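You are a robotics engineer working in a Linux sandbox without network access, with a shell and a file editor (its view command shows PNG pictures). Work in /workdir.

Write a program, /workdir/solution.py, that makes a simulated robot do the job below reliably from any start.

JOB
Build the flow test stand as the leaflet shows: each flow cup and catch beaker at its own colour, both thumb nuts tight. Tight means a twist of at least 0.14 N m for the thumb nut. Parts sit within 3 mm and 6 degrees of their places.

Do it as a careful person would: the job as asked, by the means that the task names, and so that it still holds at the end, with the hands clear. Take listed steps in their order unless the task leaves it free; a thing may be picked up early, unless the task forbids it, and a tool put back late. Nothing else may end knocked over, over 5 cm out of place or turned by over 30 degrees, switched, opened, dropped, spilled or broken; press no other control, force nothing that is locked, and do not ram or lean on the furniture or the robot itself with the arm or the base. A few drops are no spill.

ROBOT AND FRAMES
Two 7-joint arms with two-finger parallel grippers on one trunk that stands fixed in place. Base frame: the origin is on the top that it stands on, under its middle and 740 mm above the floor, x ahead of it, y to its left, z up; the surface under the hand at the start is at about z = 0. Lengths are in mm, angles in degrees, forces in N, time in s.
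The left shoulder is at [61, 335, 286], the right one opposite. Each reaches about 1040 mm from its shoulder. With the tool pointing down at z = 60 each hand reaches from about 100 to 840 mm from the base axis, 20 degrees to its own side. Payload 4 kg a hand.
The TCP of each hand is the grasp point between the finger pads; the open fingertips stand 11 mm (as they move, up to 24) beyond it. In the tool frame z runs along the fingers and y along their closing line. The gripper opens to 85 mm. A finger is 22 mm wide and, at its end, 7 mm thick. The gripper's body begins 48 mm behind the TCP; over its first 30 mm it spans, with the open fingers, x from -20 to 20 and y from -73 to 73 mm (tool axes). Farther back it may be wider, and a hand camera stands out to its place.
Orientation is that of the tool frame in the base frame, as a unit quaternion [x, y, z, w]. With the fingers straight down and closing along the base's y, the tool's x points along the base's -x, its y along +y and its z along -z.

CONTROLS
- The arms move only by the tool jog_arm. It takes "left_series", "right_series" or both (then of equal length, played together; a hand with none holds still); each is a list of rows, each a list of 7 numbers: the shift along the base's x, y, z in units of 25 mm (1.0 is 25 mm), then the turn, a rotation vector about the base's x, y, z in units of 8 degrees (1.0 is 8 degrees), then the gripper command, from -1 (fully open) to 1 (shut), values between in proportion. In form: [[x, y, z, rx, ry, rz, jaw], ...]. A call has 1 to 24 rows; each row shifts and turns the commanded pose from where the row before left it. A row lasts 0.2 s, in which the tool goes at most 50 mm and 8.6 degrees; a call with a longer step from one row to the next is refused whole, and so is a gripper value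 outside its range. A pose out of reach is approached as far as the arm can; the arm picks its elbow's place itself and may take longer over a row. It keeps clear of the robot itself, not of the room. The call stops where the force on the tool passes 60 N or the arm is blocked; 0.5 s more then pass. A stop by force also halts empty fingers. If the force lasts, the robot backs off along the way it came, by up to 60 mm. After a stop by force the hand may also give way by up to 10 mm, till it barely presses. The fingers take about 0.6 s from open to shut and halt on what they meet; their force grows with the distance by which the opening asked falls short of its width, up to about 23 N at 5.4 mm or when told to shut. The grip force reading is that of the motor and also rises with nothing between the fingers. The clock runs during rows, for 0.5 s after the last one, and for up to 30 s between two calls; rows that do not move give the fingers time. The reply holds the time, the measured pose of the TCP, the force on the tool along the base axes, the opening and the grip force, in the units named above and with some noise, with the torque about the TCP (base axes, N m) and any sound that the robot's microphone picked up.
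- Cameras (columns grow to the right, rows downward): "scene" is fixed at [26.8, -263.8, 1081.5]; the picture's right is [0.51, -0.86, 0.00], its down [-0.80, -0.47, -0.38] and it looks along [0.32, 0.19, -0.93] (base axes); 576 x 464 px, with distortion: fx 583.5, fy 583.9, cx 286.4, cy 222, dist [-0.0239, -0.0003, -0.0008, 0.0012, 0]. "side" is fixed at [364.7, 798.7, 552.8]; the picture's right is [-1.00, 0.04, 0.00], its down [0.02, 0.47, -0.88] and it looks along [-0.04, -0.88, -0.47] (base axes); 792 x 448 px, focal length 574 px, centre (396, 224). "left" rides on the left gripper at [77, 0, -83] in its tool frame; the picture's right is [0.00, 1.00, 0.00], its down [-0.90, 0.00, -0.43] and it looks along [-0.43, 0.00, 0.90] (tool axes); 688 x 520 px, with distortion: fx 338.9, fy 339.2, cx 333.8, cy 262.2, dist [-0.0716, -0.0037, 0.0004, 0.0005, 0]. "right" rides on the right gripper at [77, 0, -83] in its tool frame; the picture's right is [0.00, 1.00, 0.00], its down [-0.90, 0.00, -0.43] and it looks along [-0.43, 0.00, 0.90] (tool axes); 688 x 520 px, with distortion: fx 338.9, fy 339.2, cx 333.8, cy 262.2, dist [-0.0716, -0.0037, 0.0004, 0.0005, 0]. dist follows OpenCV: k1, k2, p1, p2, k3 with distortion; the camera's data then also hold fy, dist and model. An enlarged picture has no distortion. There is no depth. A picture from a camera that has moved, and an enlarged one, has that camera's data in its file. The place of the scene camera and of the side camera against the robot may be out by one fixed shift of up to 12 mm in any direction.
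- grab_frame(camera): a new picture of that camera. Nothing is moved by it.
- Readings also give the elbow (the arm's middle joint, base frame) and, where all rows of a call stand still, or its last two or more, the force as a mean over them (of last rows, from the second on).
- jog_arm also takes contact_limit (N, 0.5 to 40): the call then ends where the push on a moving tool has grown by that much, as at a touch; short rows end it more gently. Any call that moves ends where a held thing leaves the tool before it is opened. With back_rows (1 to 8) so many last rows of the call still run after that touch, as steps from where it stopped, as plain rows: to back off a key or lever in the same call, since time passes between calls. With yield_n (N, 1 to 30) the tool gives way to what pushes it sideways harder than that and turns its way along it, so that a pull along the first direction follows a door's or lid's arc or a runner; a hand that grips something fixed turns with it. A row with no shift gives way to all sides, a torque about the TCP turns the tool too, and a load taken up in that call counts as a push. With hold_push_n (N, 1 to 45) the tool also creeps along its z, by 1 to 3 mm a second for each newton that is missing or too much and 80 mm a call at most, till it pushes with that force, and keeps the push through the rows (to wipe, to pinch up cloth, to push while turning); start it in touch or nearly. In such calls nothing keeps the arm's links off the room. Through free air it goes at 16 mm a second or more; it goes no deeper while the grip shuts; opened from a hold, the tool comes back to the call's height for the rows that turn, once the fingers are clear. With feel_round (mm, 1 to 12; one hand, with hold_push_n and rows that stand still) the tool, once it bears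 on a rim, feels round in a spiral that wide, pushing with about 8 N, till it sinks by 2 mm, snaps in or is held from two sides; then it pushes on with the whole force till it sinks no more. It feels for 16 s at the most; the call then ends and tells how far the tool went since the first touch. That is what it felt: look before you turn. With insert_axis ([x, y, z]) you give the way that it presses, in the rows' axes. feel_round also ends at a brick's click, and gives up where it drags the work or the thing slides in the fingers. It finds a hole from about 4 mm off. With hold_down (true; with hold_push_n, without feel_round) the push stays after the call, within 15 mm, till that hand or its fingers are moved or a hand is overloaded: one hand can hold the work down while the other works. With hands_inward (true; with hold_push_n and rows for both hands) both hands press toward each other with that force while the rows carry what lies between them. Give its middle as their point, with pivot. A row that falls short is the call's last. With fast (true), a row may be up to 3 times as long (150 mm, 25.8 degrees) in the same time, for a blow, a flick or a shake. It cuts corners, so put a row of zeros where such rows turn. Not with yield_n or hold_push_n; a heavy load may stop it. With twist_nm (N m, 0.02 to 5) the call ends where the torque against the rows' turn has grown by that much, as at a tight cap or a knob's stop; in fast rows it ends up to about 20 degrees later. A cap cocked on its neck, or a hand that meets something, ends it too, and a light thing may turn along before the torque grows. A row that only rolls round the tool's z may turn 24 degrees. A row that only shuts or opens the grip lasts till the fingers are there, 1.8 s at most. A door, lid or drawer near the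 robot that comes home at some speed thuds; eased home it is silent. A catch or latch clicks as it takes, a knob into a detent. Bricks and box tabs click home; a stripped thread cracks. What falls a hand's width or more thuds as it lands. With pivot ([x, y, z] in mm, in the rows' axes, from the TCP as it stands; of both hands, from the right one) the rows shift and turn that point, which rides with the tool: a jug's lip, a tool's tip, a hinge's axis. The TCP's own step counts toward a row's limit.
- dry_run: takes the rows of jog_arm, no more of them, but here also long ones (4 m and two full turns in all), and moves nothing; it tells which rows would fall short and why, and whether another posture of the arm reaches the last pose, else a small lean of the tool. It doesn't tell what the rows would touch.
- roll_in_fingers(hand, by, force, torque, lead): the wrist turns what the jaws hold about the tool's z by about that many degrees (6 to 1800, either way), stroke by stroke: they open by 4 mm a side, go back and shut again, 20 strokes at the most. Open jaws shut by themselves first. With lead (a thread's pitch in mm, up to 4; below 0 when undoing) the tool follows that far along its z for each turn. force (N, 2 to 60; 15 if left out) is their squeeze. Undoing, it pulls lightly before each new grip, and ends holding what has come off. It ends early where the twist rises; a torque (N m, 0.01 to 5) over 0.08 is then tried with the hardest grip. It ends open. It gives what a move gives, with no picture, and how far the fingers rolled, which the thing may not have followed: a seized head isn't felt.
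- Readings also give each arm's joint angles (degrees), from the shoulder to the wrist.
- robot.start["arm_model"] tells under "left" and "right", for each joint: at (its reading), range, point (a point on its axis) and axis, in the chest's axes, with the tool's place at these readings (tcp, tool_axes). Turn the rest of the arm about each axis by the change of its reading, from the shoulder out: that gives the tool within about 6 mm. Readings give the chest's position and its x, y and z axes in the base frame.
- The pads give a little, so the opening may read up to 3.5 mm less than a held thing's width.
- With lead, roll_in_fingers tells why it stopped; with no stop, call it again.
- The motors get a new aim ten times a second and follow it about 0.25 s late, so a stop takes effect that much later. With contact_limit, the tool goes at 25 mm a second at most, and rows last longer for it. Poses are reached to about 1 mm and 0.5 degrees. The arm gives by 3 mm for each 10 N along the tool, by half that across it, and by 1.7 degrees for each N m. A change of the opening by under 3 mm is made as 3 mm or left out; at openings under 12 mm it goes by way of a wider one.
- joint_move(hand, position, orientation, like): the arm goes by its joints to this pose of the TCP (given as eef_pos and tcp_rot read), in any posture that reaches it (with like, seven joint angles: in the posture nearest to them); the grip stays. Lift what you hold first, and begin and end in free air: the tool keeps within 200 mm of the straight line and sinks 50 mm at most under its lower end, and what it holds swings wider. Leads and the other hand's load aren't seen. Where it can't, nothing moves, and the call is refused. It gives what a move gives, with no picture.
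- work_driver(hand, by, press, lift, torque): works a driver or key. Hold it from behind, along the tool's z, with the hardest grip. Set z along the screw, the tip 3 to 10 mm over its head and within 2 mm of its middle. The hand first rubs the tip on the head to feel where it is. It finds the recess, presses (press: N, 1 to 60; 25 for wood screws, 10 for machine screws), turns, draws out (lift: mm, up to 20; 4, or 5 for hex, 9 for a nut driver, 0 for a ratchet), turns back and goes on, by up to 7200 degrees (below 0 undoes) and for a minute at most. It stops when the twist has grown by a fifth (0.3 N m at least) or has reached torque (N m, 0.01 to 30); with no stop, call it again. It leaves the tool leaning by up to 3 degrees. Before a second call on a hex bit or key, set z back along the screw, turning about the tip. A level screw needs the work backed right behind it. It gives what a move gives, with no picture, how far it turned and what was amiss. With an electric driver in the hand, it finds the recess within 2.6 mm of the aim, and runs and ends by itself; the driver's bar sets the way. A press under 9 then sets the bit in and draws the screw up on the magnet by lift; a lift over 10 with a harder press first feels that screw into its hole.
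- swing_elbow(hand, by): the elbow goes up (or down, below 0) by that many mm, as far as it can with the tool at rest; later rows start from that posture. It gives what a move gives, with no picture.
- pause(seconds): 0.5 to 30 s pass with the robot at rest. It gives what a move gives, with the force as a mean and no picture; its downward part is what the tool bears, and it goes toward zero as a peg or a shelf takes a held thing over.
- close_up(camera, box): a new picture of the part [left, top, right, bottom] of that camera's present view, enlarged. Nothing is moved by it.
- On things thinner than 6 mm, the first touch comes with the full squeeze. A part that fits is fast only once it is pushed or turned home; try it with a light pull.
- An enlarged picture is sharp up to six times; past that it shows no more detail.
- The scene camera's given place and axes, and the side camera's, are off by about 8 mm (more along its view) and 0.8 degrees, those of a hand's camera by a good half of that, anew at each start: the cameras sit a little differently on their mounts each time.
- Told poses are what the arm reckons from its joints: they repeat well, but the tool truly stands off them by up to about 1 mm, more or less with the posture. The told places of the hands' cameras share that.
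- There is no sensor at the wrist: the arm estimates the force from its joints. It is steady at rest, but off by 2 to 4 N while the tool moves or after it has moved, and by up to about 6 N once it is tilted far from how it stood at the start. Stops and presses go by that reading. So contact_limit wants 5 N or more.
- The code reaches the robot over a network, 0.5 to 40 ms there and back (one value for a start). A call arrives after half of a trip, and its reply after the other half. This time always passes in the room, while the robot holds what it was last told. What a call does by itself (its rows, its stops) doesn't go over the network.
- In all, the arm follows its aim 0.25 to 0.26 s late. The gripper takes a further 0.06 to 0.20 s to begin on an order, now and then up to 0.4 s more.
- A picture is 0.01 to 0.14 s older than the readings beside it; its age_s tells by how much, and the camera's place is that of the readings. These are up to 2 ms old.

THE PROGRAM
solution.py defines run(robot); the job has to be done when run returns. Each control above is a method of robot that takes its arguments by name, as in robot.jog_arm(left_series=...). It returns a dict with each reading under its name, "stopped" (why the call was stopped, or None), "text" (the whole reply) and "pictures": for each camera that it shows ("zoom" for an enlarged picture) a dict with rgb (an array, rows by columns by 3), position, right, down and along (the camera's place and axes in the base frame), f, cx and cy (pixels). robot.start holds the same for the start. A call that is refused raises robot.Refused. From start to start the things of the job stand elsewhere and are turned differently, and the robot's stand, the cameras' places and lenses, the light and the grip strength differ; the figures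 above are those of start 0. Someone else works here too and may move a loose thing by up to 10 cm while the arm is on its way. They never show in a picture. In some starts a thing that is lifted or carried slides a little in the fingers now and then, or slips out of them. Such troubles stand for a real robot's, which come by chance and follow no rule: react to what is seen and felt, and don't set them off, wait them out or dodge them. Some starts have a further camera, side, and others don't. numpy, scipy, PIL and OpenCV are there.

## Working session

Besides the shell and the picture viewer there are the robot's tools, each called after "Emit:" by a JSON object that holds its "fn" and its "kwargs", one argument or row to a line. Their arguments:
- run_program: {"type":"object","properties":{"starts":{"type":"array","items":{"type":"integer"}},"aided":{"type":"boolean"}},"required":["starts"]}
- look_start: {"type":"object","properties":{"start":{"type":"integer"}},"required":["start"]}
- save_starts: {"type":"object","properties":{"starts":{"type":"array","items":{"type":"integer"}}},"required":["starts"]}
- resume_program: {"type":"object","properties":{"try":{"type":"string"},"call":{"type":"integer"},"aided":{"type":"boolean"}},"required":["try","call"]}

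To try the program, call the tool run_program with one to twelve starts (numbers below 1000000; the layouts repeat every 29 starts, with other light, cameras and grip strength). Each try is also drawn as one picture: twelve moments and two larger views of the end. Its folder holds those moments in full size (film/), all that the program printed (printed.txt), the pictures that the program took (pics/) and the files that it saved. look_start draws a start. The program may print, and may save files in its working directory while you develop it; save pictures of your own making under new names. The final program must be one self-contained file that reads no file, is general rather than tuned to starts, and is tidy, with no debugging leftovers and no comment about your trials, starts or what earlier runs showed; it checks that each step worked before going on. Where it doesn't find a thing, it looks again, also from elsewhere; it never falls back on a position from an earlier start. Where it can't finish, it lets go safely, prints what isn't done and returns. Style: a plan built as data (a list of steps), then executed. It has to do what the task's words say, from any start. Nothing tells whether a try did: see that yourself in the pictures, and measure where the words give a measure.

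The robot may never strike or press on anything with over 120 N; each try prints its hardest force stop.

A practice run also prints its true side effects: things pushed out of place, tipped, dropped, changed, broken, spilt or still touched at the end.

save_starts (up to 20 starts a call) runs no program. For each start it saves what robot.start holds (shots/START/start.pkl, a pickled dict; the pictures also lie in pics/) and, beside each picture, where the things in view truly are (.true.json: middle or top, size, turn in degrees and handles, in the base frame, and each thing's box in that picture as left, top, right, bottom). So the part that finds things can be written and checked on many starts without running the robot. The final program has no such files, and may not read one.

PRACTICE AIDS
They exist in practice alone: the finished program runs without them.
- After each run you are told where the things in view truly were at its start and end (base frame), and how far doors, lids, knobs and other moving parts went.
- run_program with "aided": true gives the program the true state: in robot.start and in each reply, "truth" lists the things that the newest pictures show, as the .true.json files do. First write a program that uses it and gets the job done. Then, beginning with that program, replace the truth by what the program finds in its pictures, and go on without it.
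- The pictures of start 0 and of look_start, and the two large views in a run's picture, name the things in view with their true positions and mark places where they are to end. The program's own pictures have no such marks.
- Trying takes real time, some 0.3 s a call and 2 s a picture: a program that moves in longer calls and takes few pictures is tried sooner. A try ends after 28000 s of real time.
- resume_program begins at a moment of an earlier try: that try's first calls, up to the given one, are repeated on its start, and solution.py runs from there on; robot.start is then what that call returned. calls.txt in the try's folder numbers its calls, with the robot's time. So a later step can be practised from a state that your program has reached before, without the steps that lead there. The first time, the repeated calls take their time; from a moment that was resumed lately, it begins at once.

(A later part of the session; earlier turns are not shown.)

```bash
cd /workdir && cat src/f_*.py
```

```text
# ---------------------------------------------------------------------------------------------
# Finding parts: the views vote on where in space each colour is, and edge fits test the best places
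# ---------------------------------------------------------------------------------------------

# The hue and its half width (degrees) and the least strength of each colour, in the plane of log(R/G) and log(G/B).
HUES = {"green": (160, 24, 0.3), "blue": (205, 21, 0.22), "purple": (305, 27, 0.25), "red": (10, 17, 0.5),
        "orange": (41, 13, 0.68), "brass": (74, 9, 0.55), "lime": (95, 12, 0.5)}
BOARD_CHROMA, TABLE_CHROMA = (0.16, 0.29), (0.27, 0.42)
VOXEL = 4.0

Sighting = namedtuple("Sighting", "score kind colour fit views")


def ground(points):
    """The height of the table, the board or the base under points of the stand's frame."""
    return np.max([np.where((abs(points - box.corners.mean(0)) < (box.high - box.low) / 2)[..., :2].all(-1), box.high[2], 0)
                   for box in (BOARD, SLAB)], 0)


def colour_maps(view, stand, colours):
    """For each colour, how surely each pixel has it, after balancing the picture on the wood."""
    level = np.log(cv2.GaussianBlur(view.rgb, (0, 0), 0.8).astype(np.float32) + 6)
    chroma = level[..., :2] - level[..., 1:]
    wood = grid(spread(-300, 200, 12), spread(-560, 560, 12), [0.0])
    wood[:, 2] = ground(wood)
    pixels = view.project(apply(stand, wood))
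    seen = view.shows(pixels) & (wood[:, 2] < BASE_TOP)
    seen[seen] = ~view.hidden[tuple(pixels[seen, ::-1].astype(int).T)]
    if seen.sum() > 30:
        expected = np.where(wood[seen, 2:] > 0, BOARD_CHROMA, TABLE_CHROMA)
        chroma -= np.median(chroma[tuple(pixels[seen, ::-1].astype(int).T)] - expected, 0).clip(-0.2, 0.2)
    strength, hue = cv2.cartToPolar(chroma[..., 0], chroma[..., 1], angleInDegrees=True)

    def sureness(colour):
        if colour == "grey":
            return np.clip((0.27 - strength) / 0.1, 0, 1)
        middle, width, least = HUES[colour]
        return (np.clip((width - abs((hue - middle + 180) % 360 - 180)) / 4 + 0.5, 0, 1)
                * np.clip((strength - least) / 0.15 + 0.5, 0, 1))

    return [sureness(colour) for colour in colours]


class Votes:
    """For each colour, the share of the views that see it at each point above a patch of the table."""

    def __init__(self, views, stand, fixed, known, colours, area):
        self.stand, self.colours = stand, list(colours)
        (x0, y0), (x1, y1) = area
        self.floor = grid(np.arange(x0, x1, VOXEL), np.arange(y0, y1, VOXEL), [0.0])
        self.floor[:, 2] = ground(self.floor)
        self.size = (len(np.arange(x0, x1, VOXEL)), len(np.arange(y0, y1, VOXEL)))
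        heights = np.arange(0, 120, VOXEL)
        totals = np.zeros((len(heights), *self.size, len(self.colours) + 2), np.uint16)
        for view in views:
            free = ~(view.hidden | view.covered_by([fixed["leaflet"], fixed["sill"], *known]))
            wooden = free & view.covered_by([fixed["table"]], 0) & ~view.covered_by([fixed["base"], fixed["leaflet's foot"]])
            layers = [image * (wooden if colour == "grey" else free)
                      for colour, image in zip(self.colours, colour_maps(view, stand, self.colours))]
            image = (np.dstack(layers + [free, wooden]) * np.float32(255)).astype(np.uint8)
            to_camera = inverse(view.pose) @ stand
            eye = inverse(to_camera)[:3, 3]
            local = apply(to_camera, self.floor).astype(np.float32).reshape(*self.size, 3)
            steep = (norm((self.floor - eye)[:, :2]) < 1.25 * eye[2]).reshape(*self.size, 1)
            for total, height in zip(totals, heights):
                pixels = np.where(steep, view.lens(local + np.float32(height * to_camera[:3, 2])).clip(-9, 9999), -9)
                total += cv2.remap(image, pixels.astype(np.float32), None, cv2.INTER_NEAREST)
        self.totals = totals

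    def volume(self, colour):
        voters = self.totals[..., -1 if colour == "grey" else -2]
        return self.totals[..., self.colours.index(colour)] / (voters + np.float32(200))

    def candidates(self, kind, colour, most):
        """The poses at which a part best fills the colour's volume, with nothing of that colour beside it."""
        border = int(norm(kind.shape.bounds.high) / VOXEL) + 12
        volume = np.pad(self.volume(colour), ((0, 0), (border, border), (border, border)))
        reach = int(np.clip(kind.shape.bounds.high[2] / VOXEL, 1, 7))
        likely = ndimage.maximum_filter(ndimage.uniform_filter(volume[1:].max(0), 3), 2 * reach + 1) > 0.4
        cells = np.argwhere(likely[border:-border, border:-border])
        if not len(cells):
            return []
        strides, flat = np.array([volume.shape[2], 1, volume[0].size]), volume.ravel()
        origins = (cells + border) @ strides[:2]
        places, scores = self.floor[cells @ (self.size[1], 1)], []
        for rest in range(len(kind.rests)):
            scores.append(np.array([flat[origins[:, None] + filled @ strides].mean(1)
                                    - flat[origins[:, None] + empty @ strides].mean(1)
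                                    for _, filled, empty in resting_poses(kind, rest)]))
        best, found = np.max([score.max(0) for score in scores], 0), []
        for _ in range(most):
            if best.max() < 0.2:
                break
            close = norm(places - places[best.argmax()]) < 10 + 0.6 * kind.shape.bounds.high.max()
            for rest, score in enumerate(scores):
                index, cell = np.unravel_index((score * close).argmax(), score.shape)
                if score[index, cell] > 0.6 * best.max():
                    pose = self.stand @ shift(places[cell]) @ resting_poses(kind, rest)[index][0]
                    found.append((float(score[index, cell]), pose))
            best[close] = 0
        return found


def set_down(kind, rest):
    """The pose of a part that rests on the plane z = 0 with its middle over the origin."""
    return shift(-apply(frame(kind.rests[rest, :3, :3]), kind.shape.skin(3))[:, 2].min() * Z) @ kind.rests[rest]


@lru_cache(None)
def resting_poses(kind, rest):
    """For each heading of a part that rests over the origin: its pose, voxels that it colours and voxels beside it."""
    step = np.clip(np.degrees(7 / kind.shape.bounds.high.max()), 3, 30)
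    poses = []
    for pose in turn(Z, spread(0, 360, step)) @ set_down(kind, rest):
        if all(unlikeness(kind, pose, other) > step / 2 for other in poses):
            poses.append(pose)
    return [(pose, *probes(apply(pose, core(kind.painted or kind.shape, 3)), kind.mirrors)) for pose in poses]


def probes(points, only_top):
    """A sample of the voxels that points lie in, and of voxels beside them."""
    filled = np.rint(points[points[:, 2] > points[:, 2].max() - (1 if only_top else 999)] / VOXEL).astype(int)
    roof = np.full((100, 100), -1)
    np.maximum.at(roof, tuple((filled[:, :2] + 50).T), filled[:, 2])
    apart, nearest = ndimage.distance_transform_edt(roof < 0, return_indices=True)
    beside = (apart > 2.2) & (apart < 3.3)
    empty = np.column_stack([np.argwhere(beside) - 50, roof[tuple(nearest[:, beside])]])
    return [voxels[np.random.default_rng(0).permutation(len(voxels))[:count]] for voxels, count in ((filled, 130), (empty, 50))]


def unlikeness(kind, one, other):
    """By how many degrees two attitudes of a part differ, as far as that shows."""
    axes = [2] if kind.round else [0, 1, 2]
    return min(angle_between(one[:3, axes].T, (other @ flip)[:3, axes].T).max() for flip in (frame(), *kind.flips))


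def twin(kind, pose, like):
    """Of the poses in which a part looks as it does in this one, the nearest to another."""
    pose = max((pose @ flip for flip in (frame(), *kind.flips)), key=lambda pose: np.sum((pose * like)[:3, 2 * kind.round:3]))
    if kind.round:
        swing = unit(np.cross(like[:3, 2], pose[:3, 2])) * angle_between(like[:3, 2], pose[:3, 2])
        return displaced(like, np.append((pose - like)[:3, 3], swing))
    return pose


def misfit(part, pose):
    """How far the part's farthest point is from where it would be in another pose."""
    skin = part.shape.skin(12)
    return norm(apply(part.pose, skin) - apply(twin(part.kind, pose, part.pose), skin)).max()


def best_views(views, point, count, blockers):
    """The views that show a point best, preferring those from different sides."""
    def shows(view):
        pixel = view.project(point[None])[0]
        return (view.shows(pixel, 15) and not view.hidden[int(pixel[1]), int(pixel[0])]
                and in_sight(view.eye, point[None], blockers, skip=25.0)[0])

    left, chosen = [view for view in views if shows(view)], []
    while left and len(chosen) < count:
        chosen.append(min(left, key=lambda view: norm(view.eye - point) * (1 + sum(
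            np.exp(-(angle_between(view.eye - point, other.eye - point) / 20) ** 2) for other in chosen))))
        left.remove(chosen[-1])
    return chosen


def overlap(one, other):
    """How deep two things run into each other."""
    if norm(one.position - other.position) > norm(one.shape.bounds.high) + norm(other.shape.bounds.high):
        return 0.0
    return max(-convex(a.shape).distance(apply(inverse(a.pose) @ b.pose, core(b.shape, 3)), 0).min()
               for a, b in ((one, other), (other, one)))


@lru_cache(None)
def convex(shape):
    """The shape with its hollows filled."""
    def filled(solid):
        if not isinstance(solid, Lathe):
            return solid
        outside = solid.section[solid.section[:, 1].argmin():solid.section[:, 1].argmax() + 1]
        return Lathe([(0, outside[0, 1]), *outside, (0, outside[-1, 1])], solid.at[:2])

    return Shape(*map(filled, shape.solids))


@lru_cache(None)
def core(shape, step):
    """Points throughout the shape and its hollows."""
    points = grid(*(middles(low, high, step) for low, high in zip(shape.bounds.low, shape.bounds.high)))
    return points[convex(shape).distance(points, 1) < -1]


def look_alikes(kind, pose):
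    """Poses that are easily taken for this one: end for end, slid along a long part, or tipped another way."""
    body = (kind.painted if kind.mirrors else kind.shape).bounds
    middle, size = (body.low + body.high) / 2, body.high - body.low
    others = []
    if unlikeness(kind, frame(), turn(X, 180)) > 90:
        across = min(np.eye(3)[:2], key=lambda axis: abs(pose[2, :3] @ axis))
        others.append(pose @ shift(middle) @ turn(across, 180) @ shift(-middle))
    if not kind.round and abs(pose[2, size.argmax()]) < 0.5:
        others += [start @ shift(slide * np.eye(3)[size.argmax()]) for start in (pose, *others)
                   for slide in (-45, -30, -15, 15, 30, 45)]
    if kind.round and pose[2, 2] < 0.99 and size.max() < 1.5 * size.min():
        attitudes = [frame(), *(turn(Z, spread(0, 300, 60))[:, None] @ turn(Y, [45, 90])).reshape(-1, 4, 4)]
        others += [shift(pose[:3, 3]) @ attitude for attitude in attitudes]
    return others


def sight(kind, pose, views, blockers):
    """Fits a part that rests near a pose. The support falls where it would float, sink in or stand on its head."""
    result = fit(Thing(kind.shape, pose), views, blockers, (8, 8, 4, 12, 12, 12), (5, 4, 3, 2, 1.3, 1))
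    gap = clearance(blockers, apply(result.pose, kind.shape.skin(4))).min()
    odd = 0.04 * np.clip(abs(gap) - 2, 0, 8) + 0.05 * (kind.round and unlikeness(kind, result.pose, frame()) > 125)
    return result._replace(support=result.support - odd if result.edges > 20 * len(views[:2]) else 0.0)


def best_look_alike(kind, result, views, blockers):
    """The best fit among a fit and those of its look-alikes."""
    for _ in range(2):
        best = max([result, *(sight(kind, pose, views, blockers) for pose in look_alikes(kind, result.pose))],
                   key=lambda result: result.support)
        if best.support < result.support + 0.01:
            break
        result = best
    return result


def settled(kind, pose, things):
    """The pose made upright if it nearly is, and set down on what it nearly rests on."""
    pose = min((pose @ flip for flip in (frame(), *kind.flips)), key=lambda pose: -round(pose[2, 2], 2))
    if kind.round:
        pose = pose @ turn(Z, np.degrees(np.arctan2(-pose[2, 1], -pose[2, 0])))
    for axis in pose[:3, :3].T[2 if kind.round else 0:]:
        axis = axis * np.sign(axis[2])
        if 0.01 < angle_between(axis, Z) < (6 if kind.round else 2):
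            pose = displaced(pose, np.append([0, 0, 0], unit(np.cross(axis, Z)) * angle_between(axis, Z)))
    lifts = np.arange(-3, 3.1, 0.5)
    touching = clearance(things, apply(pose, kind.shape.skin(4)) + lifts[:, None, None] * Z).min(1) < 0
    return shift(lifts[touching.argmin()] * Z) @ pose if touching[0] and not touching[-1] else pose


def find_parts(missing, views, stand, fixed, known, area):
    """Looks for the missing parts in the views and gives a pose to each that is found."""
    wanted = Counter((part.kind, part.colour) for part in missing)
    votes = Votes(views, stand, fixed, known, {colour for _, colour in wanted}, area)
    blockers, sightings = [*fixed.values(), *known], []
    for (kind, colour), count in wanted.items():
        for fill, pose in votes.candidates(kind, colour, count + 3):
            nearby = best_views(views, pose[:3, 3], 5, [fixed["leaflet"], *known])
            if len(nearby) > 1:
                result = sight(kind, pose, nearby, blockers)
                sightings.append(Sighting(result.support + 0.5 * fill, kind, colour, result, nearby))
    found = []
    for score, kind, colour, result, nearby in sorted(sightings, key=lambda sighting: -sighting.score):
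        takers = [part for part in missing if (part.kind, part.colour) == (kind, colour) and part.pose is None]
        if takers and score > 0.4 and all(overlap(Thing(kind.shape, result.pose), other) < 3 for other in found):
            best = best_look_alike(kind, result, nearby, blockers)
            if score - result.support + best.support > 0.6:
                takers[0].pose = settled(kind, best.pose, blockers)
                takers[0].score = score - result.support + best.support
                found.append(takers[0])
    return sightings
```

```bash
cd /workdir && cat src/g_*.py
```

```text
# ---------------------------------------------------------------------------------------------
# Moving the arms
# ---------------------------------------------------------------------------------------------

DOWN = turn(Y, 180)
PARKED = np.array([0.0, -10, 0, 95, 0, 25, 0])
TRAVEL_GAP, LINK_GAP = 18.0, 12.0
HALF_STEP = np.array([0.55, 0.55, 0.9, 0.28, 0.28, 0.28])


class Setback(Exception):
    """Something did not go as planned; the step may be tried again."""


class Hand:
    """One arm with its gripper: the last readings, what it holds and how its camera truly sits."""

    def __init__(self, start, side):
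        self.side, self.arm = side, Arm(start, side)
        self.mount = frame()
        self.opening = FULL_OPENING
        self.load, self.hold, self.origin = None, frame(), None
        self.read(start)
        self.told_camera = inverse(self.pose) @ View(start["pictures"][side]).told
        self.blank = View(start["pictures"][side], self)

    def read(self, reply):
        self.posture = np.array(reply[self.side + "_joint angles"], float)
        self.pose = frame(Rotation.from_quat(reply[self.side + "_tcp_rot"]).as_matrix(), reply[self.side + "_eef_pos"])
        self.width = float(np.clip(reply[self.side + "_grip_width"], 0, FULL_OPENING))
        if self.load:
            self.load.pose = self.pose @ self.hold

    def lose(self):
        """Notes that the load is no longer in the fingers, and returns it."""
        part, self.load = self.load, None
        part.forget()
        return part

    def is_at(self, posture):
        """Whether the tool and the elbow are where this posture has them."""
        (joints, wanted), _, (tool, goal) = self.arm.forward(np.array([self.posture, posture]))
        return norm(motion_between(tool, goal)) < 4 and norm(joints - wanted).max() < 60

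    def spheres(self):
        """The gripper and its load as spheres in the tool frame."""
        spheres = gripper_spheres(round(max(self.width, self.opening)))
        if self.load:
            spheres = np.vstack([spheres, np.insert(apply(self.hold, self.load.shape.skin(12)), 3, 0, 1)])
        return spheres

    def body(self, posture):
        """The arm in a posture, as an obstacle for the other arm."""
        centres, radii = self.arm.link_spheres(posture)
        head = apply(self.arm.forward(posture)[2], np.array([[0, 0, -25], [25, 0, -110], [20, 0, -185]]))
        return Thing(Shape(Balls(np.vstack([centres, head]), np.append(radii, [75, 90, 75]))), frame())

    def as_it_stands(self):
        """The arm and its load as obstacles."""
        return [self.body(self.posture), *([self.load] if self.load else [])]

    def fingers(self):
        return Thing(gripper(round(self.width)), self.pose)


class Arms:
    """Moves both arms through the room without touching what is known to be in it."""

    def __init__(self, robot):
        self.robot = robot
        self.hands = [Hand(robot.start, side) for side in ("right", "left")]
        self.fixed, self.parts = {}, []
        self.haze = None
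        self.random = np.random.default_rng(0)

    @property
    def stand(self):
        return self.fixed["base"].pose

    def other(self, hand):
        return self.hands[hand is self.hands[0]]

    def call(self, control, **arguments):
        try:
            reply = getattr(self.robot, control)(**arguments)
        except self.robot.Refused as refusal:
            raise Setback(f"{control} was refused: {refusal}") from None
        for hand in self.hands:
            before = hand.width
            hand.read(reply)
            if hand.load and hand.width < 0.5 * before:
                raise Setback(f"the {hand.lose().kind.name} slipped out of the fingers")
        return reply

    def scenery(self, but=()):
        """The fixed things, the parts that stand about, and the haze in which parts not yet found may stand."""
        but = [*but, *(hand.load for hand in self.hands), None]
        things = [*self.fixed.values(), *self.parts, self.haze, POLE, *(hand.arm.column for hand in self.hands)]
        return [thing for thing in things if thing not in but and thing.pose is not None]

    def obstacles(self, hand, but=()):
        """All that a hand has to avoid once the other arm is parked."""
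        return self.scenery(but) + [self.other(hand).body(PARKED), BEHIND_POLE]

    def link_gaps(self, hand, postures, things):
        centres, radii = hand.arm.link_spheres(postures)
        return clearance([thing for thing in things if thing is not hand.arm.column], centres, radii).min(-1) - LINK_GAP

    def gaps(self, hand, postures, things):
        """The room around the arm, the gripper and its load in each posture."""
        spheres = hand.spheres()
        tool = clearance(things, apply(hand.arm.forward(postures)[2], spheres[:, :3]), spheres[:, 3], TRAVEL_GAP + 5)
        return np.minimum(tool.min(-1), self.link_gaps(hand, postures, things))

    def postures(self, hand, goals, things):
        """For each goal, the most comfortable posture that has room for the links, and its discomfort."""
        rough = hand.arm.rough_postures(goals)
        margin = hand.arm.margin(rough)
        discomfort = abs(rough[..., 2]) / 60 + abs(rough[..., 4]) / 180 + np.maximum(25 - margin, 0) / 15
        usable = margin > JOINT_MARGIN + 2
        usable[usable] = self.link_gaps(hand, rough[usable], things) > 10
        discomfort = np.where(usable, discomfort, np.inf)
        best = np.nan_to_num(rough[np.arange(len(goals)), discomfort.argmin(1)])
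        postures = hand.arm.follow(best, goals, 4)
        return postures, np.where(hand.arm.margin(postures) > JOINT_MARGIN, discomfort.min(1), np.inf)

    def route(self, hand, goal):
        """Postures that lead to the goal by straight joint moves with room all the way, or None."""
        arm, things = hand.arm, self.scenery() + self.other(hand).as_it_stands()
        ends = np.array([hand.posture, goal])
        lifted = shift(np.outer([40, 90, 160, 240], Z))[:, None] @ arm.forward(ends)[2]
        between = ends[0] + self.random.uniform(0, 1, (90, 1)) * (ends[1] - ends[0])
        scatter = self.random.normal(0, [20, 20, 20, 20, 20, 25, 30], (90, 7)) - [0, 12, 0, 0, 0, 0, 0]
        vias = np.vstack([arm.follow(ends, lifted).reshape(-1, 7), between + scatter])
        vias = vias[arm.margin(vias) > 3]
        nodes = np.vstack([ends, vias[self.gaps(hand, vias, things) > 8][:45]])
        wanted = np.minimum(self.gaps(hand, nodes, things) - 1.5, TRAVEL_GAP)
        lengths = norm((nodes[:, None] - nodes) * [1, 1, 0.6, 0.8, 0.4, 0.4, 0.15]) + 15
        checked = set()
        for _ in range(150):
            distances, before = dijkstra(lengths, indices=0, return_predecessors=True)
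            if np.isinf(distances[1]):
                break
            path = [1]
            while path[0]:
                path.insert(0, before[path[0]])
            for a, b in zip(path, path[1:]):
                if (a, b) not in checked:
                    share = spread(0, 1, 1.3 / lengths[a, b])
                    tight = np.minimum(wanted[a] + share * lengths[a, b], wanted[b] + (1 - share) * lengths[a, b])
                    gaps = self.gaps(hand, nodes[a] + share[:, None] * (nodes[b] - nodes[a]), things)
                    if (gaps < np.minimum((tight + min(wanted[a], wanted[b])) / 2, TRAVEL_GAP)).any():
                        lengths[a, b] = lengths[b, a] = 0
                        break
                    checked.add((a, b))
            else:
                return nodes[path[1:]]
        return None

    def travel(self, hand, goal, alone=True):
        """Takes the arm to a posture through free air, as a rule after parking the other."""
        if hand.is_at(goal):
            return
        if alone and goal is not PARKED:
            self.travel(self.other(hand), PARKED)
        route = self.route(hand, goal)
        if route is None:
            raise Setback(f"the {hand.side} arm has no free way")
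        for posture in route:
            self.swing(hand, hand.posture, posture)

    def swing(self, hand, start, end):
        """A straight joint move, in pieces so short that the tool cannot stray from the checked path."""
        first, middle, last = hand.arm.forward(np.array([start, (start + end) / 2, end]))[2]
        if norm((middle - (first + last) / 2)[:3, 3]) > 45 or abs(end - start)[:6].max() > 75:
            self.swing(hand, start, (start + end) / 2)
            return self.swing(hand, (start + end) / 2, end)
        reply = self.call("joint_move", hand=hand.side, position=last[:3, 3].tolist(),
                          orientation=Rotation.from_matrix(last[:3, :3]).as_quat().tolist(), like=end.tolist())
        if not hand.is_at(end):
            raise Setback(f"the {hand.side} arm stopped on its way: {reply['stopped']}")

    def rows(self, hand, rows, **options):
        """Plays rows of motions (mm and degrees) with the fingers at the hand's opening."""
        jaw = float(np.clip(1 - 2 * hand.opening / FULL_OPENING, -1, 1))
        series = [(np.asarray(row) / [25, 25, 25, 8, 8, 8]).tolist() + [jaw] for row in rows]
        for first in range(0, len(series), 24):
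            reply = self.call("jog_arm", **{hand.side + "_series": series[first:first + 24]}, **options)
            if reply["stopped"]:
                break
        return reply

    def jog(self, hand, goal, step=20.0, rest=0, **options):
        """Moves the tool straight to a pose. Tells whether it got there without being stopped."""
        motion = motion_between(hand.pose, goal)
        count = int(max(norm(motion[:3]) / step, norm(motion[3:]) / min(step / 2, 7))) + 1
        if hand.arm.margin(hand.arm.follow(hand.posture, goal, 8)) < 1:
            raise Setback(f"the {hand.side} arm is at the end of its reach")
        return not self.rows(hand, [motion / count] * count + [np.zeros(6)] * rest, **options)["stopped"]

    def home_in(self, hand, goal):
        """Takes the tool to a pose close by, as nearly as the arm's smallest steps allow."""
        self.jog(hand, goal, rest=2)
        for _ in range(3):
            left = motion_between(hand.pose, goal)
            if (abs(left) > HALF_STEP).any():
                self.rows(hand, [np.clip(left, -5, 5) * (abs(left) > HALF_STEP), np.zeros(6), np.zeros(6)])

    def grip(self, hand, opening):
        hand.opening = float(np.clip(opening, 0, FULL_OPENING))
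        self.rows(hand, [np.zeros(6)])

    def look(self, hand):
        return View(self.robot.grab_frame(camera=hand.side)["pictures"][hand.side], hand)

    def look_from(self, hand, posture, opening=FULL_OPENING):
        self.travel(hand, posture)
        hand.opening = opening
        self.rows(hand, [np.zeros(6)] * (2 if hand.load or abs(opening - hand.width) < 3 else 5))
        return self.look(hand)

    def sees(self, cameras, spots, more=()):
        """For each camera pose and spot, whether the camera shows it past the fingers and the big things."""
        blank = self.hands[0].blank
        pixels = blank.lens(apply(inverse(cameras), spots))
        free = (~blank.covered_by([blank.fingers], 5)).astype(np.uint8)
        seen = blank.shows(pixels, 30) & (blank.sample(free, pixels) > 0)
        eyes, spots = np.broadcast_arrays(cameras[:, None, :3, 3], spots)
        big = [self.fixed["leaflet"], self.fixed["sill"], POLE, *(hand.arm.column for hand in self.hands), *more]
        seen[seen] = in_sight(eyes[seen], spots[seen], big, 5, 12.0)
        return seen

    def sides_seen(self, cameras, spots):
        """For each camera pose and spot, from which of six sides the camera sees it: five around it, or above."""
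        sight = cameras[:, None, :3, 3] - spots
        steep = angle_between(sight, Z)
        sector = np.where(steep < 12, 5, np.arctan2(sight[..., 1], sight[..., 0]) * 2.5 / np.pi % 5).astype(int)
        return (self.sees(cameras, spots) & (steep < 50))[..., None] & (sector[..., None] == np.arange(6))

    def side_view(self, hand, spots, across):
        """Takes the hand to where its camera sees the spots along a level direction, as nearly as it can.

        The other arm stays where it is. Tells whether there was such a place.
        """
        other, middle = self.other(hand), spots.mean(0)
        heading, steep, distance, roll = grid(range(0, 360, 20), (35, 48, 60), (200, 260, 320), range(0, 360, 45)).T
        cameras = (shift(middle) @ turn(Z, heading) @ turn(Y, steep) @ shift(np.outer(distance, Z))
                   @ turn(X, 180) @ turn(Z, roll) @ turn(X, -12))
        tools, things, spheres = cameras @ inverse(hand.told_camera), self.scenery() + other.as_it_stands() + [BEHIND_POLE], hand.spheres()
        postures, costs = self.postures(hand, tools, things)
        usable = np.isfinite(costs)
        usable[usable] = clearance(things, apply(tools[usable], spheres[:, :3]), spheres[:, 3]).min(1, initial=30) > 25
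        if not usable.any():
            return False
        marks = apply(self.stand, grid((SQUARE_X, 0), list(STATIONS.values()), [BASE_TOP]))
        held = [other.fingers(), *([other.load] if other.load else [])]
        seen = 0.7 * self.sees(cameras[usable], spots, held[:1]).mean(1) + 0.3 * self.sees(cameras[usable], marks, held).mean(1)
        squareness = abs(cameras[usable, :3, 2] @ across)
        costs = costs[usable] / 2 + 12 * (1 - seen) + 6 * (1 - squareness) + distance[usable] / 60
        for index in np.argsort(costs)[:5]:
            if seen[index] > 0.5 and self.route(hand, postures[usable][index]) is not None:
                self.travel(hand, postures[usable][index], alone=False)
                self.rows(hand, [np.zeros(6)] * 2)
                return True
        return False

    def vantage_points(self, spots, height, pitch, most, earlier=()):
        """Hands and postures from which, together with earlier views, each spot is seen from several sides."""
        low, high = spots.min(0) - pitch, spots.max(0) + pitch
        places = grid(middles(low[0], high[0], pitch), middles(low[1], high[1], pitch), [height])
        tools = (shift(places)[:, None] @ turn(Z, np.arange(0, 360, 45)) @ DOWN).reshape(-1, 4, 4)
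        options, cameras, costs = [], [], []
        for hand in self.hands:
            things, spheres = self.obstacles(hand), hand.spheres()
            postures, discomfort = self.postures(hand, tools, things)
            usable = np.isfinite(discomfort)
            usable[usable] = clearance(things, apply(tools[usable], spheres[:, :3]), spheres[:, 3]).min(1) > 25
            options += [(hand, posture) for posture in postures[usable]]
            cameras += list(tools[usable] @ hand.told_camera)
            costs += list(discomfort[usable] + norm(tools[usable, :3, 3] - hand.arm.shoulder) / 300 + 2 * hand.is_at(PARKED))
        if not options:
            return []
        sides = self.sides_seen(np.array(cameras + [view.pose for view in earlier]), spots)
        chosen, sides, covered = [], sides[:len(options)], sides[len(options):].any(0)
        for _ in range(most):
            worth = np.array([1, 1, 0.7, 0.15, 0.03, 0.01, 0])[covered.sum(1)]
            gains = (sides & ~covered).any(2) @ worth / (1 + 0.05 * np.array(costs))
            if gains.max() > 0:
                chosen.append(options[gains.argmax()])
                covered |= sides[gains.argmax()]
        return sorted(chosen, key=lambda option: (option[0].is_at(PARKED), option[0].side, option[1][6]))
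```

```bash
cd /workdir && cat src/h_*.py
```

```text
# ---------------------------------------------------------------------------------------------
# Choosing a grip that suits both the place where a part lies and the place where it is to go
# ---------------------------------------------------------------------------------------------

Grip = namedtuple("Grip", "tool width standoff cost")
Station = namedtuple("Station", "cost tool opening way posture")
Carry = namedtuple("Carry", "cost hand grip pick place")

LEAST_GAP, GOOD_GAP = 1.5, 7.0
HEADROOM, SLACK = 45.0, 7.0


@lru_cache(None)
def grips(kind):
    """The ways to hold a part at its bands, for many leans and depths of the fingers: tool poses in its frame."""
    skin, found = kind.shape.skin(3), []
    for band, lean in product(kind.bands, range(-165, 181, 15)):
        tip, axis = fingertip(band.width), middles(band.low, band.high, 0.5)
        heights = spread(band.low, band.high, max(2.5, len(axis) / 14) if lean % 180 else 2)
        for z, depth in product(heights, (-3, -1, 1, 3, 5, 8, 12) if lean % 180 else (2,)):
            tool = shift(z * Z) @ turn(Z, band.spin) @ turn(Y, lean) @ DOWN @ shift((depth - tip) * Z)
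            across, _, along = apply(inverse(tool), np.outer(axis, Z)).T
            padded = (abs(across) < 10) & (along < tip - 1) & (along > tip - 35)
            local = apply(inverse(tool), skin)
            if padded.sum() >= 10 and gripper(round(band.width) + 6).distance(local, 5).min() > 2.2:
                inset = np.minimum(tip - along, 11 - abs(across))[padded].max()
                firmness = min(padded.sum() / min(len(axis), 36), 1) + min(inset, 8) / 8
                standoff = tip - local[abs(local[:, 0]) < 30, 2].min() + 35
                found.append(Grip(tool, band.width, standoff, 2 * (2 - firmness) + (band.high - z) / 80))
    return found


def spins(kind):
    """The turns about its own axis that make no difference to a part."""
    return turn(Z, np.arange(0, 360, 15 if kind.round else 180))


def slant_cost(tools):
    slant = angle_between(tools[..., :3, 2], -Z)
    return np.where(slant < 92, slant / 60 + (slant / 55) ** 2, np.inf)


def along(way, step=12.0):
    """Offsets all along a way that starts at zero and leads through the given offsets."""
    corners = np.vstack([np.zeros(3), way])
    return np.vstack([a + np.outer(spread(0, 1, step / norm(b - a)), b - a) for a, b in zip(corners, corners[1:])])


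def ways_out(part, things):
    """Ways along which the part comes free: straight up if it can, else aside first."""
    up = (part.kind.entry + HEADROOM + 10) * Z
    sideways = turn(Z, np.arange(0, 360, 30))[:, :3, 0]
    ways = [[up]] + [[reach * side + rise * Z, reach * side + up]
                     for reach, rise in ((12, 20), (35, 25), (35, 3), (80, 3)) for side in sideways]
    skin = apply(part.pose, part.shape.skin(6))
    least = min(clearance(things, skin).min(), 0) - 1.5

    def is_free(way):
        offsets = along(way, 6)
        gaps = clearance(things, skin + offsets[:, None]).min(1)
        return (gaps > np.minimum(least + np.maximum(offsets[:, 2] - 35, 0) / 4, 8)).all()

    return [np.array(way) for way in islice(filter(is_free, ways), 1 if is_free(ways[0]) else 4)]


class Planner(Arms):
    """Works out how to take a part from where it is to a seat."""

    def __init__(self, robot):
        super().__init__(robot)
        self.shunned = []

    def tightness(self, tools, opening, way, things):
        """What it costs that the gripper comes close to things along a way; infinite where it has no room."""
        spheres = gripper_spheres(round(opening))
        floors = [self.fixed["table"], self.fixed["board"]]
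        points = apply(tools, spheres[:, :3])
        gaps = np.where(clearance(floors, points, spheres[:, 3], 5).min(1) > LEAST_GAP, GOOD_GAP, 0)
        others = [thing for thing in things if thing not in floors]
        for offsets in np.broadcast_to(way, (len(tools), *way.shape[-2:])).swapaxes(0, 1):
            free = gaps > LEAST_GAP
            room = clearance(others, points[free] + offsets[free, None], spheres[:, 3], GOOD_GAP)
            gaps[free] = np.minimum(gaps[free], room.min(1, initial=GOOD_GAP))
        return np.where(gaps > LEAST_GAP, 4 * (1 - gaps / GOOD_GAP) ** 2, np.inf)

    def best_station(self, hand, stations, entries, things):
        """The cheapest of the stations that the arm can work at, with its posture at the entry to it."""
        if not stations:
            return None
        tools = np.array([station.tool for station in stations])
        postures, discomfort = self.postures(hand, tools, things)
        costs = discomfort + [station.cost for station in stations]
        for tool in (tool for owner, tool in self.shunned if owner is hand):
            costs += 2.5 * np.exp(-(norm((tools - tool)[:, :3, 3]) / 25) ** 2 - np.square(tools - tool)[:, :3, :3].sum((1, 2)))
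        for index in np.argsort(costs)[:min(np.isfinite(costs).sum(), 6)]:
            station = stations[index]
            ends = hand.arm.follow(postures[index], shift([entries[index], *station.way]) @ station.tool, 8)
            if hand.arm.margin(ends).min() > JOINT_MARGIN and self.link_gaps(hand, ends, things).min() > 3:
                return station._replace(cost=costs[index], posture=ends[0])
        return None

    def picks(self, part, grip, ways, things):
        """The tool poses with room to reach in, close on the part and draw it out; and the way in to each."""
        tools = part.pose @ spins(part.kind) @ grip.tool
        tools = tools[np.isfinite(slant_cost(tools))]
        shut = slant_cost(tools) + self.tightness(tools, grip.width, np.zeros((1, 3)), things)
        tools, shut = tools[np.isfinite(shut)], shut[np.isfinite(shut)]
        if not len(tools):
            return [], []
        entries = -grip.standoff * tools[:, :3, 2]
        openings = np.minimum(grip.width + np.array([22, 14, 8]), FULL_OPENING)
        reaching = [self.tightness(tools, opening, entries[:, None] * spread(0, 1, 0.2)[:, None], things) + narrow
                    for opening, narrow in zip(openings, (0, 0.4, 1.2))]
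        drawing = [self.tightness(tools, grip.width, along(way, 25)[1:], things) for way in ways]
        costs = shut + np.min(reaching, 0) + np.min(drawing, 0)
        usable = np.flatnonzero(np.isfinite(costs))
        return [Station(costs[i], tools[i], openings[np.argmin(reaching, 0)[i]], ways[np.argmin(drawing, 0)[i]], None)
                for i in usable], entries[usable]

    def places(self, kind, seats, tool, width, things):
        """The tool poses with room to lower the part into one of the seats and let go; and the way in to each."""
        tools = (seats[:, None] @ spins(kind) @ tool).reshape(-1, 4, 4)
        tools = tools[np.isfinite(slant_cost(tools))]
        if not len(tools):
            return [], []
        way = np.array([(kind.entry + HEADROOM) * Z])
        costs = slant_cost(tools) + self.tightness(tools, width + SLACK, along(way, 20), things)
        stations = [Station(cost, tool, width + SLACK, way, None) for cost, tool in zip(costs, tools) if np.isfinite(cost)]
        return stations, [way[0]] * len(stations)

    def plan_carry(self, part, seats):
        """The best way found to carry the part to one of the seats, or None."""
        things, options = self.scenery([part]), grips(part.kind)
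        ways = ways_out(part, things)
        spun = spins(part.kind) @ np.array([grip.tool for grip in options])[:, None]
        corners = np.array([grid([-11, 11], [-grip.width / 2, grip.width / 2], [fingertip(grip.width)]) for grip in options])

        def least_cost(poses):
            tools = poses[:, None, None] @ spun
            tips = apply(inverse(self.stand) @ tools, corners[:, None])
            return np.where((tips[..., 2] > ground(tips) + LEAST_GAP).all(-1), slant_cost(tools), np.inf).min((0, 2))

        bounds = least_cost(part.pose[None]) + least_cost(seats) + [grip.cost for grip in options]
        best = Carry(np.inf, None, None, None, None)
        for index in np.argsort(bounds)[:300 if ways else 0]:
            if bounds[index] + 1.5 >= best.cost:
                break
            grip = options[index]
            picks = self.picks(part, grip, ways, things)
            places = picks[0] and self.places(part.kind, seats, grip.tool, grip.width, things)
            for hand in self.hands if places else ():
                around = self.obstacles(hand, [part])
                pick = self.best_station(hand, *picks, around)
                place = pick and self.best_station(hand, *places, around)
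                if place:
                    carry = Carry(grip.cost + pick.cost + place.cost + 0.3 * hand.is_at(PARKED), hand, grip, pick, place)
                    best = min(best, carry, key=lambda carry: carry.cost)
        return best if best.hand else None

    def free_spots(self, part, near):
        """Places on flat ground with room around them for the part, the nearest to a point first."""
        reach = norm(part.shape.bounds.high[1:])
        spots = grid(spread(-300, 300, 20), spread(-500, 500, 20), [0.0])
        heights = ground(spots[:, None] + grid([-reach, 0, reach], [-reach, 0, reach], [0]))
        spots[:, 2] = heights.max(1)
        spots = apply(self.stand, spots[(np.ptp(heights, axis=1) == 0) & (spots[:, 2] < BASE_TOP)])
        things = self.scenery([part, self.fixed["table"], self.fixed["board"]])
        room = clearance(things, spots[:, None] + np.outer([10, 80, 150], Z), 0, reach + 60).min(1) - reach
        merit = np.where((room > 15) & (norm(spots - part.position) > 60), 4 * room - norm(spots - near), -np.inf)
        while np.isfinite(merit).any():
            spot = spots[merit.argmax()]
            merit[norm(spots - spot) < 90] = -np.inf
            yield spot

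    def plan_relay(self, part, seat):
        """A carry to a free spot from which the part can be taken on to its seat, or at least is better placed."""
        origin, makeshift = part.pose, None
        for spot, rest in product(islice(self.free_spots(part, seat[:3, 3]), 5), range(part.kind.safe_rests)):
            stops = shift(spot) @ turn(Z, np.arange(0, 360, 45)) @ set_down(part.kind, rest)
            for _ in range(3):
                carry = self.plan_carry(part, stops)
                if not carry:
                    break
                part.pose = carry.place.tool @ inverse(carry.grip.tool)
                onward, stop, part.pose = self.plan_carry(part, seat[None]), part.pose, origin
                if onward:
                    return carry
                if not makeshift or stop[2, 2] > makeshift[0] + 0.1:
                    makeshift = stop[2, 2], carry
                stops = stops[[unlikeness(part.kind, stop, other) > 50 for other in stops]]
        return makeshift and makeshift[1]
```

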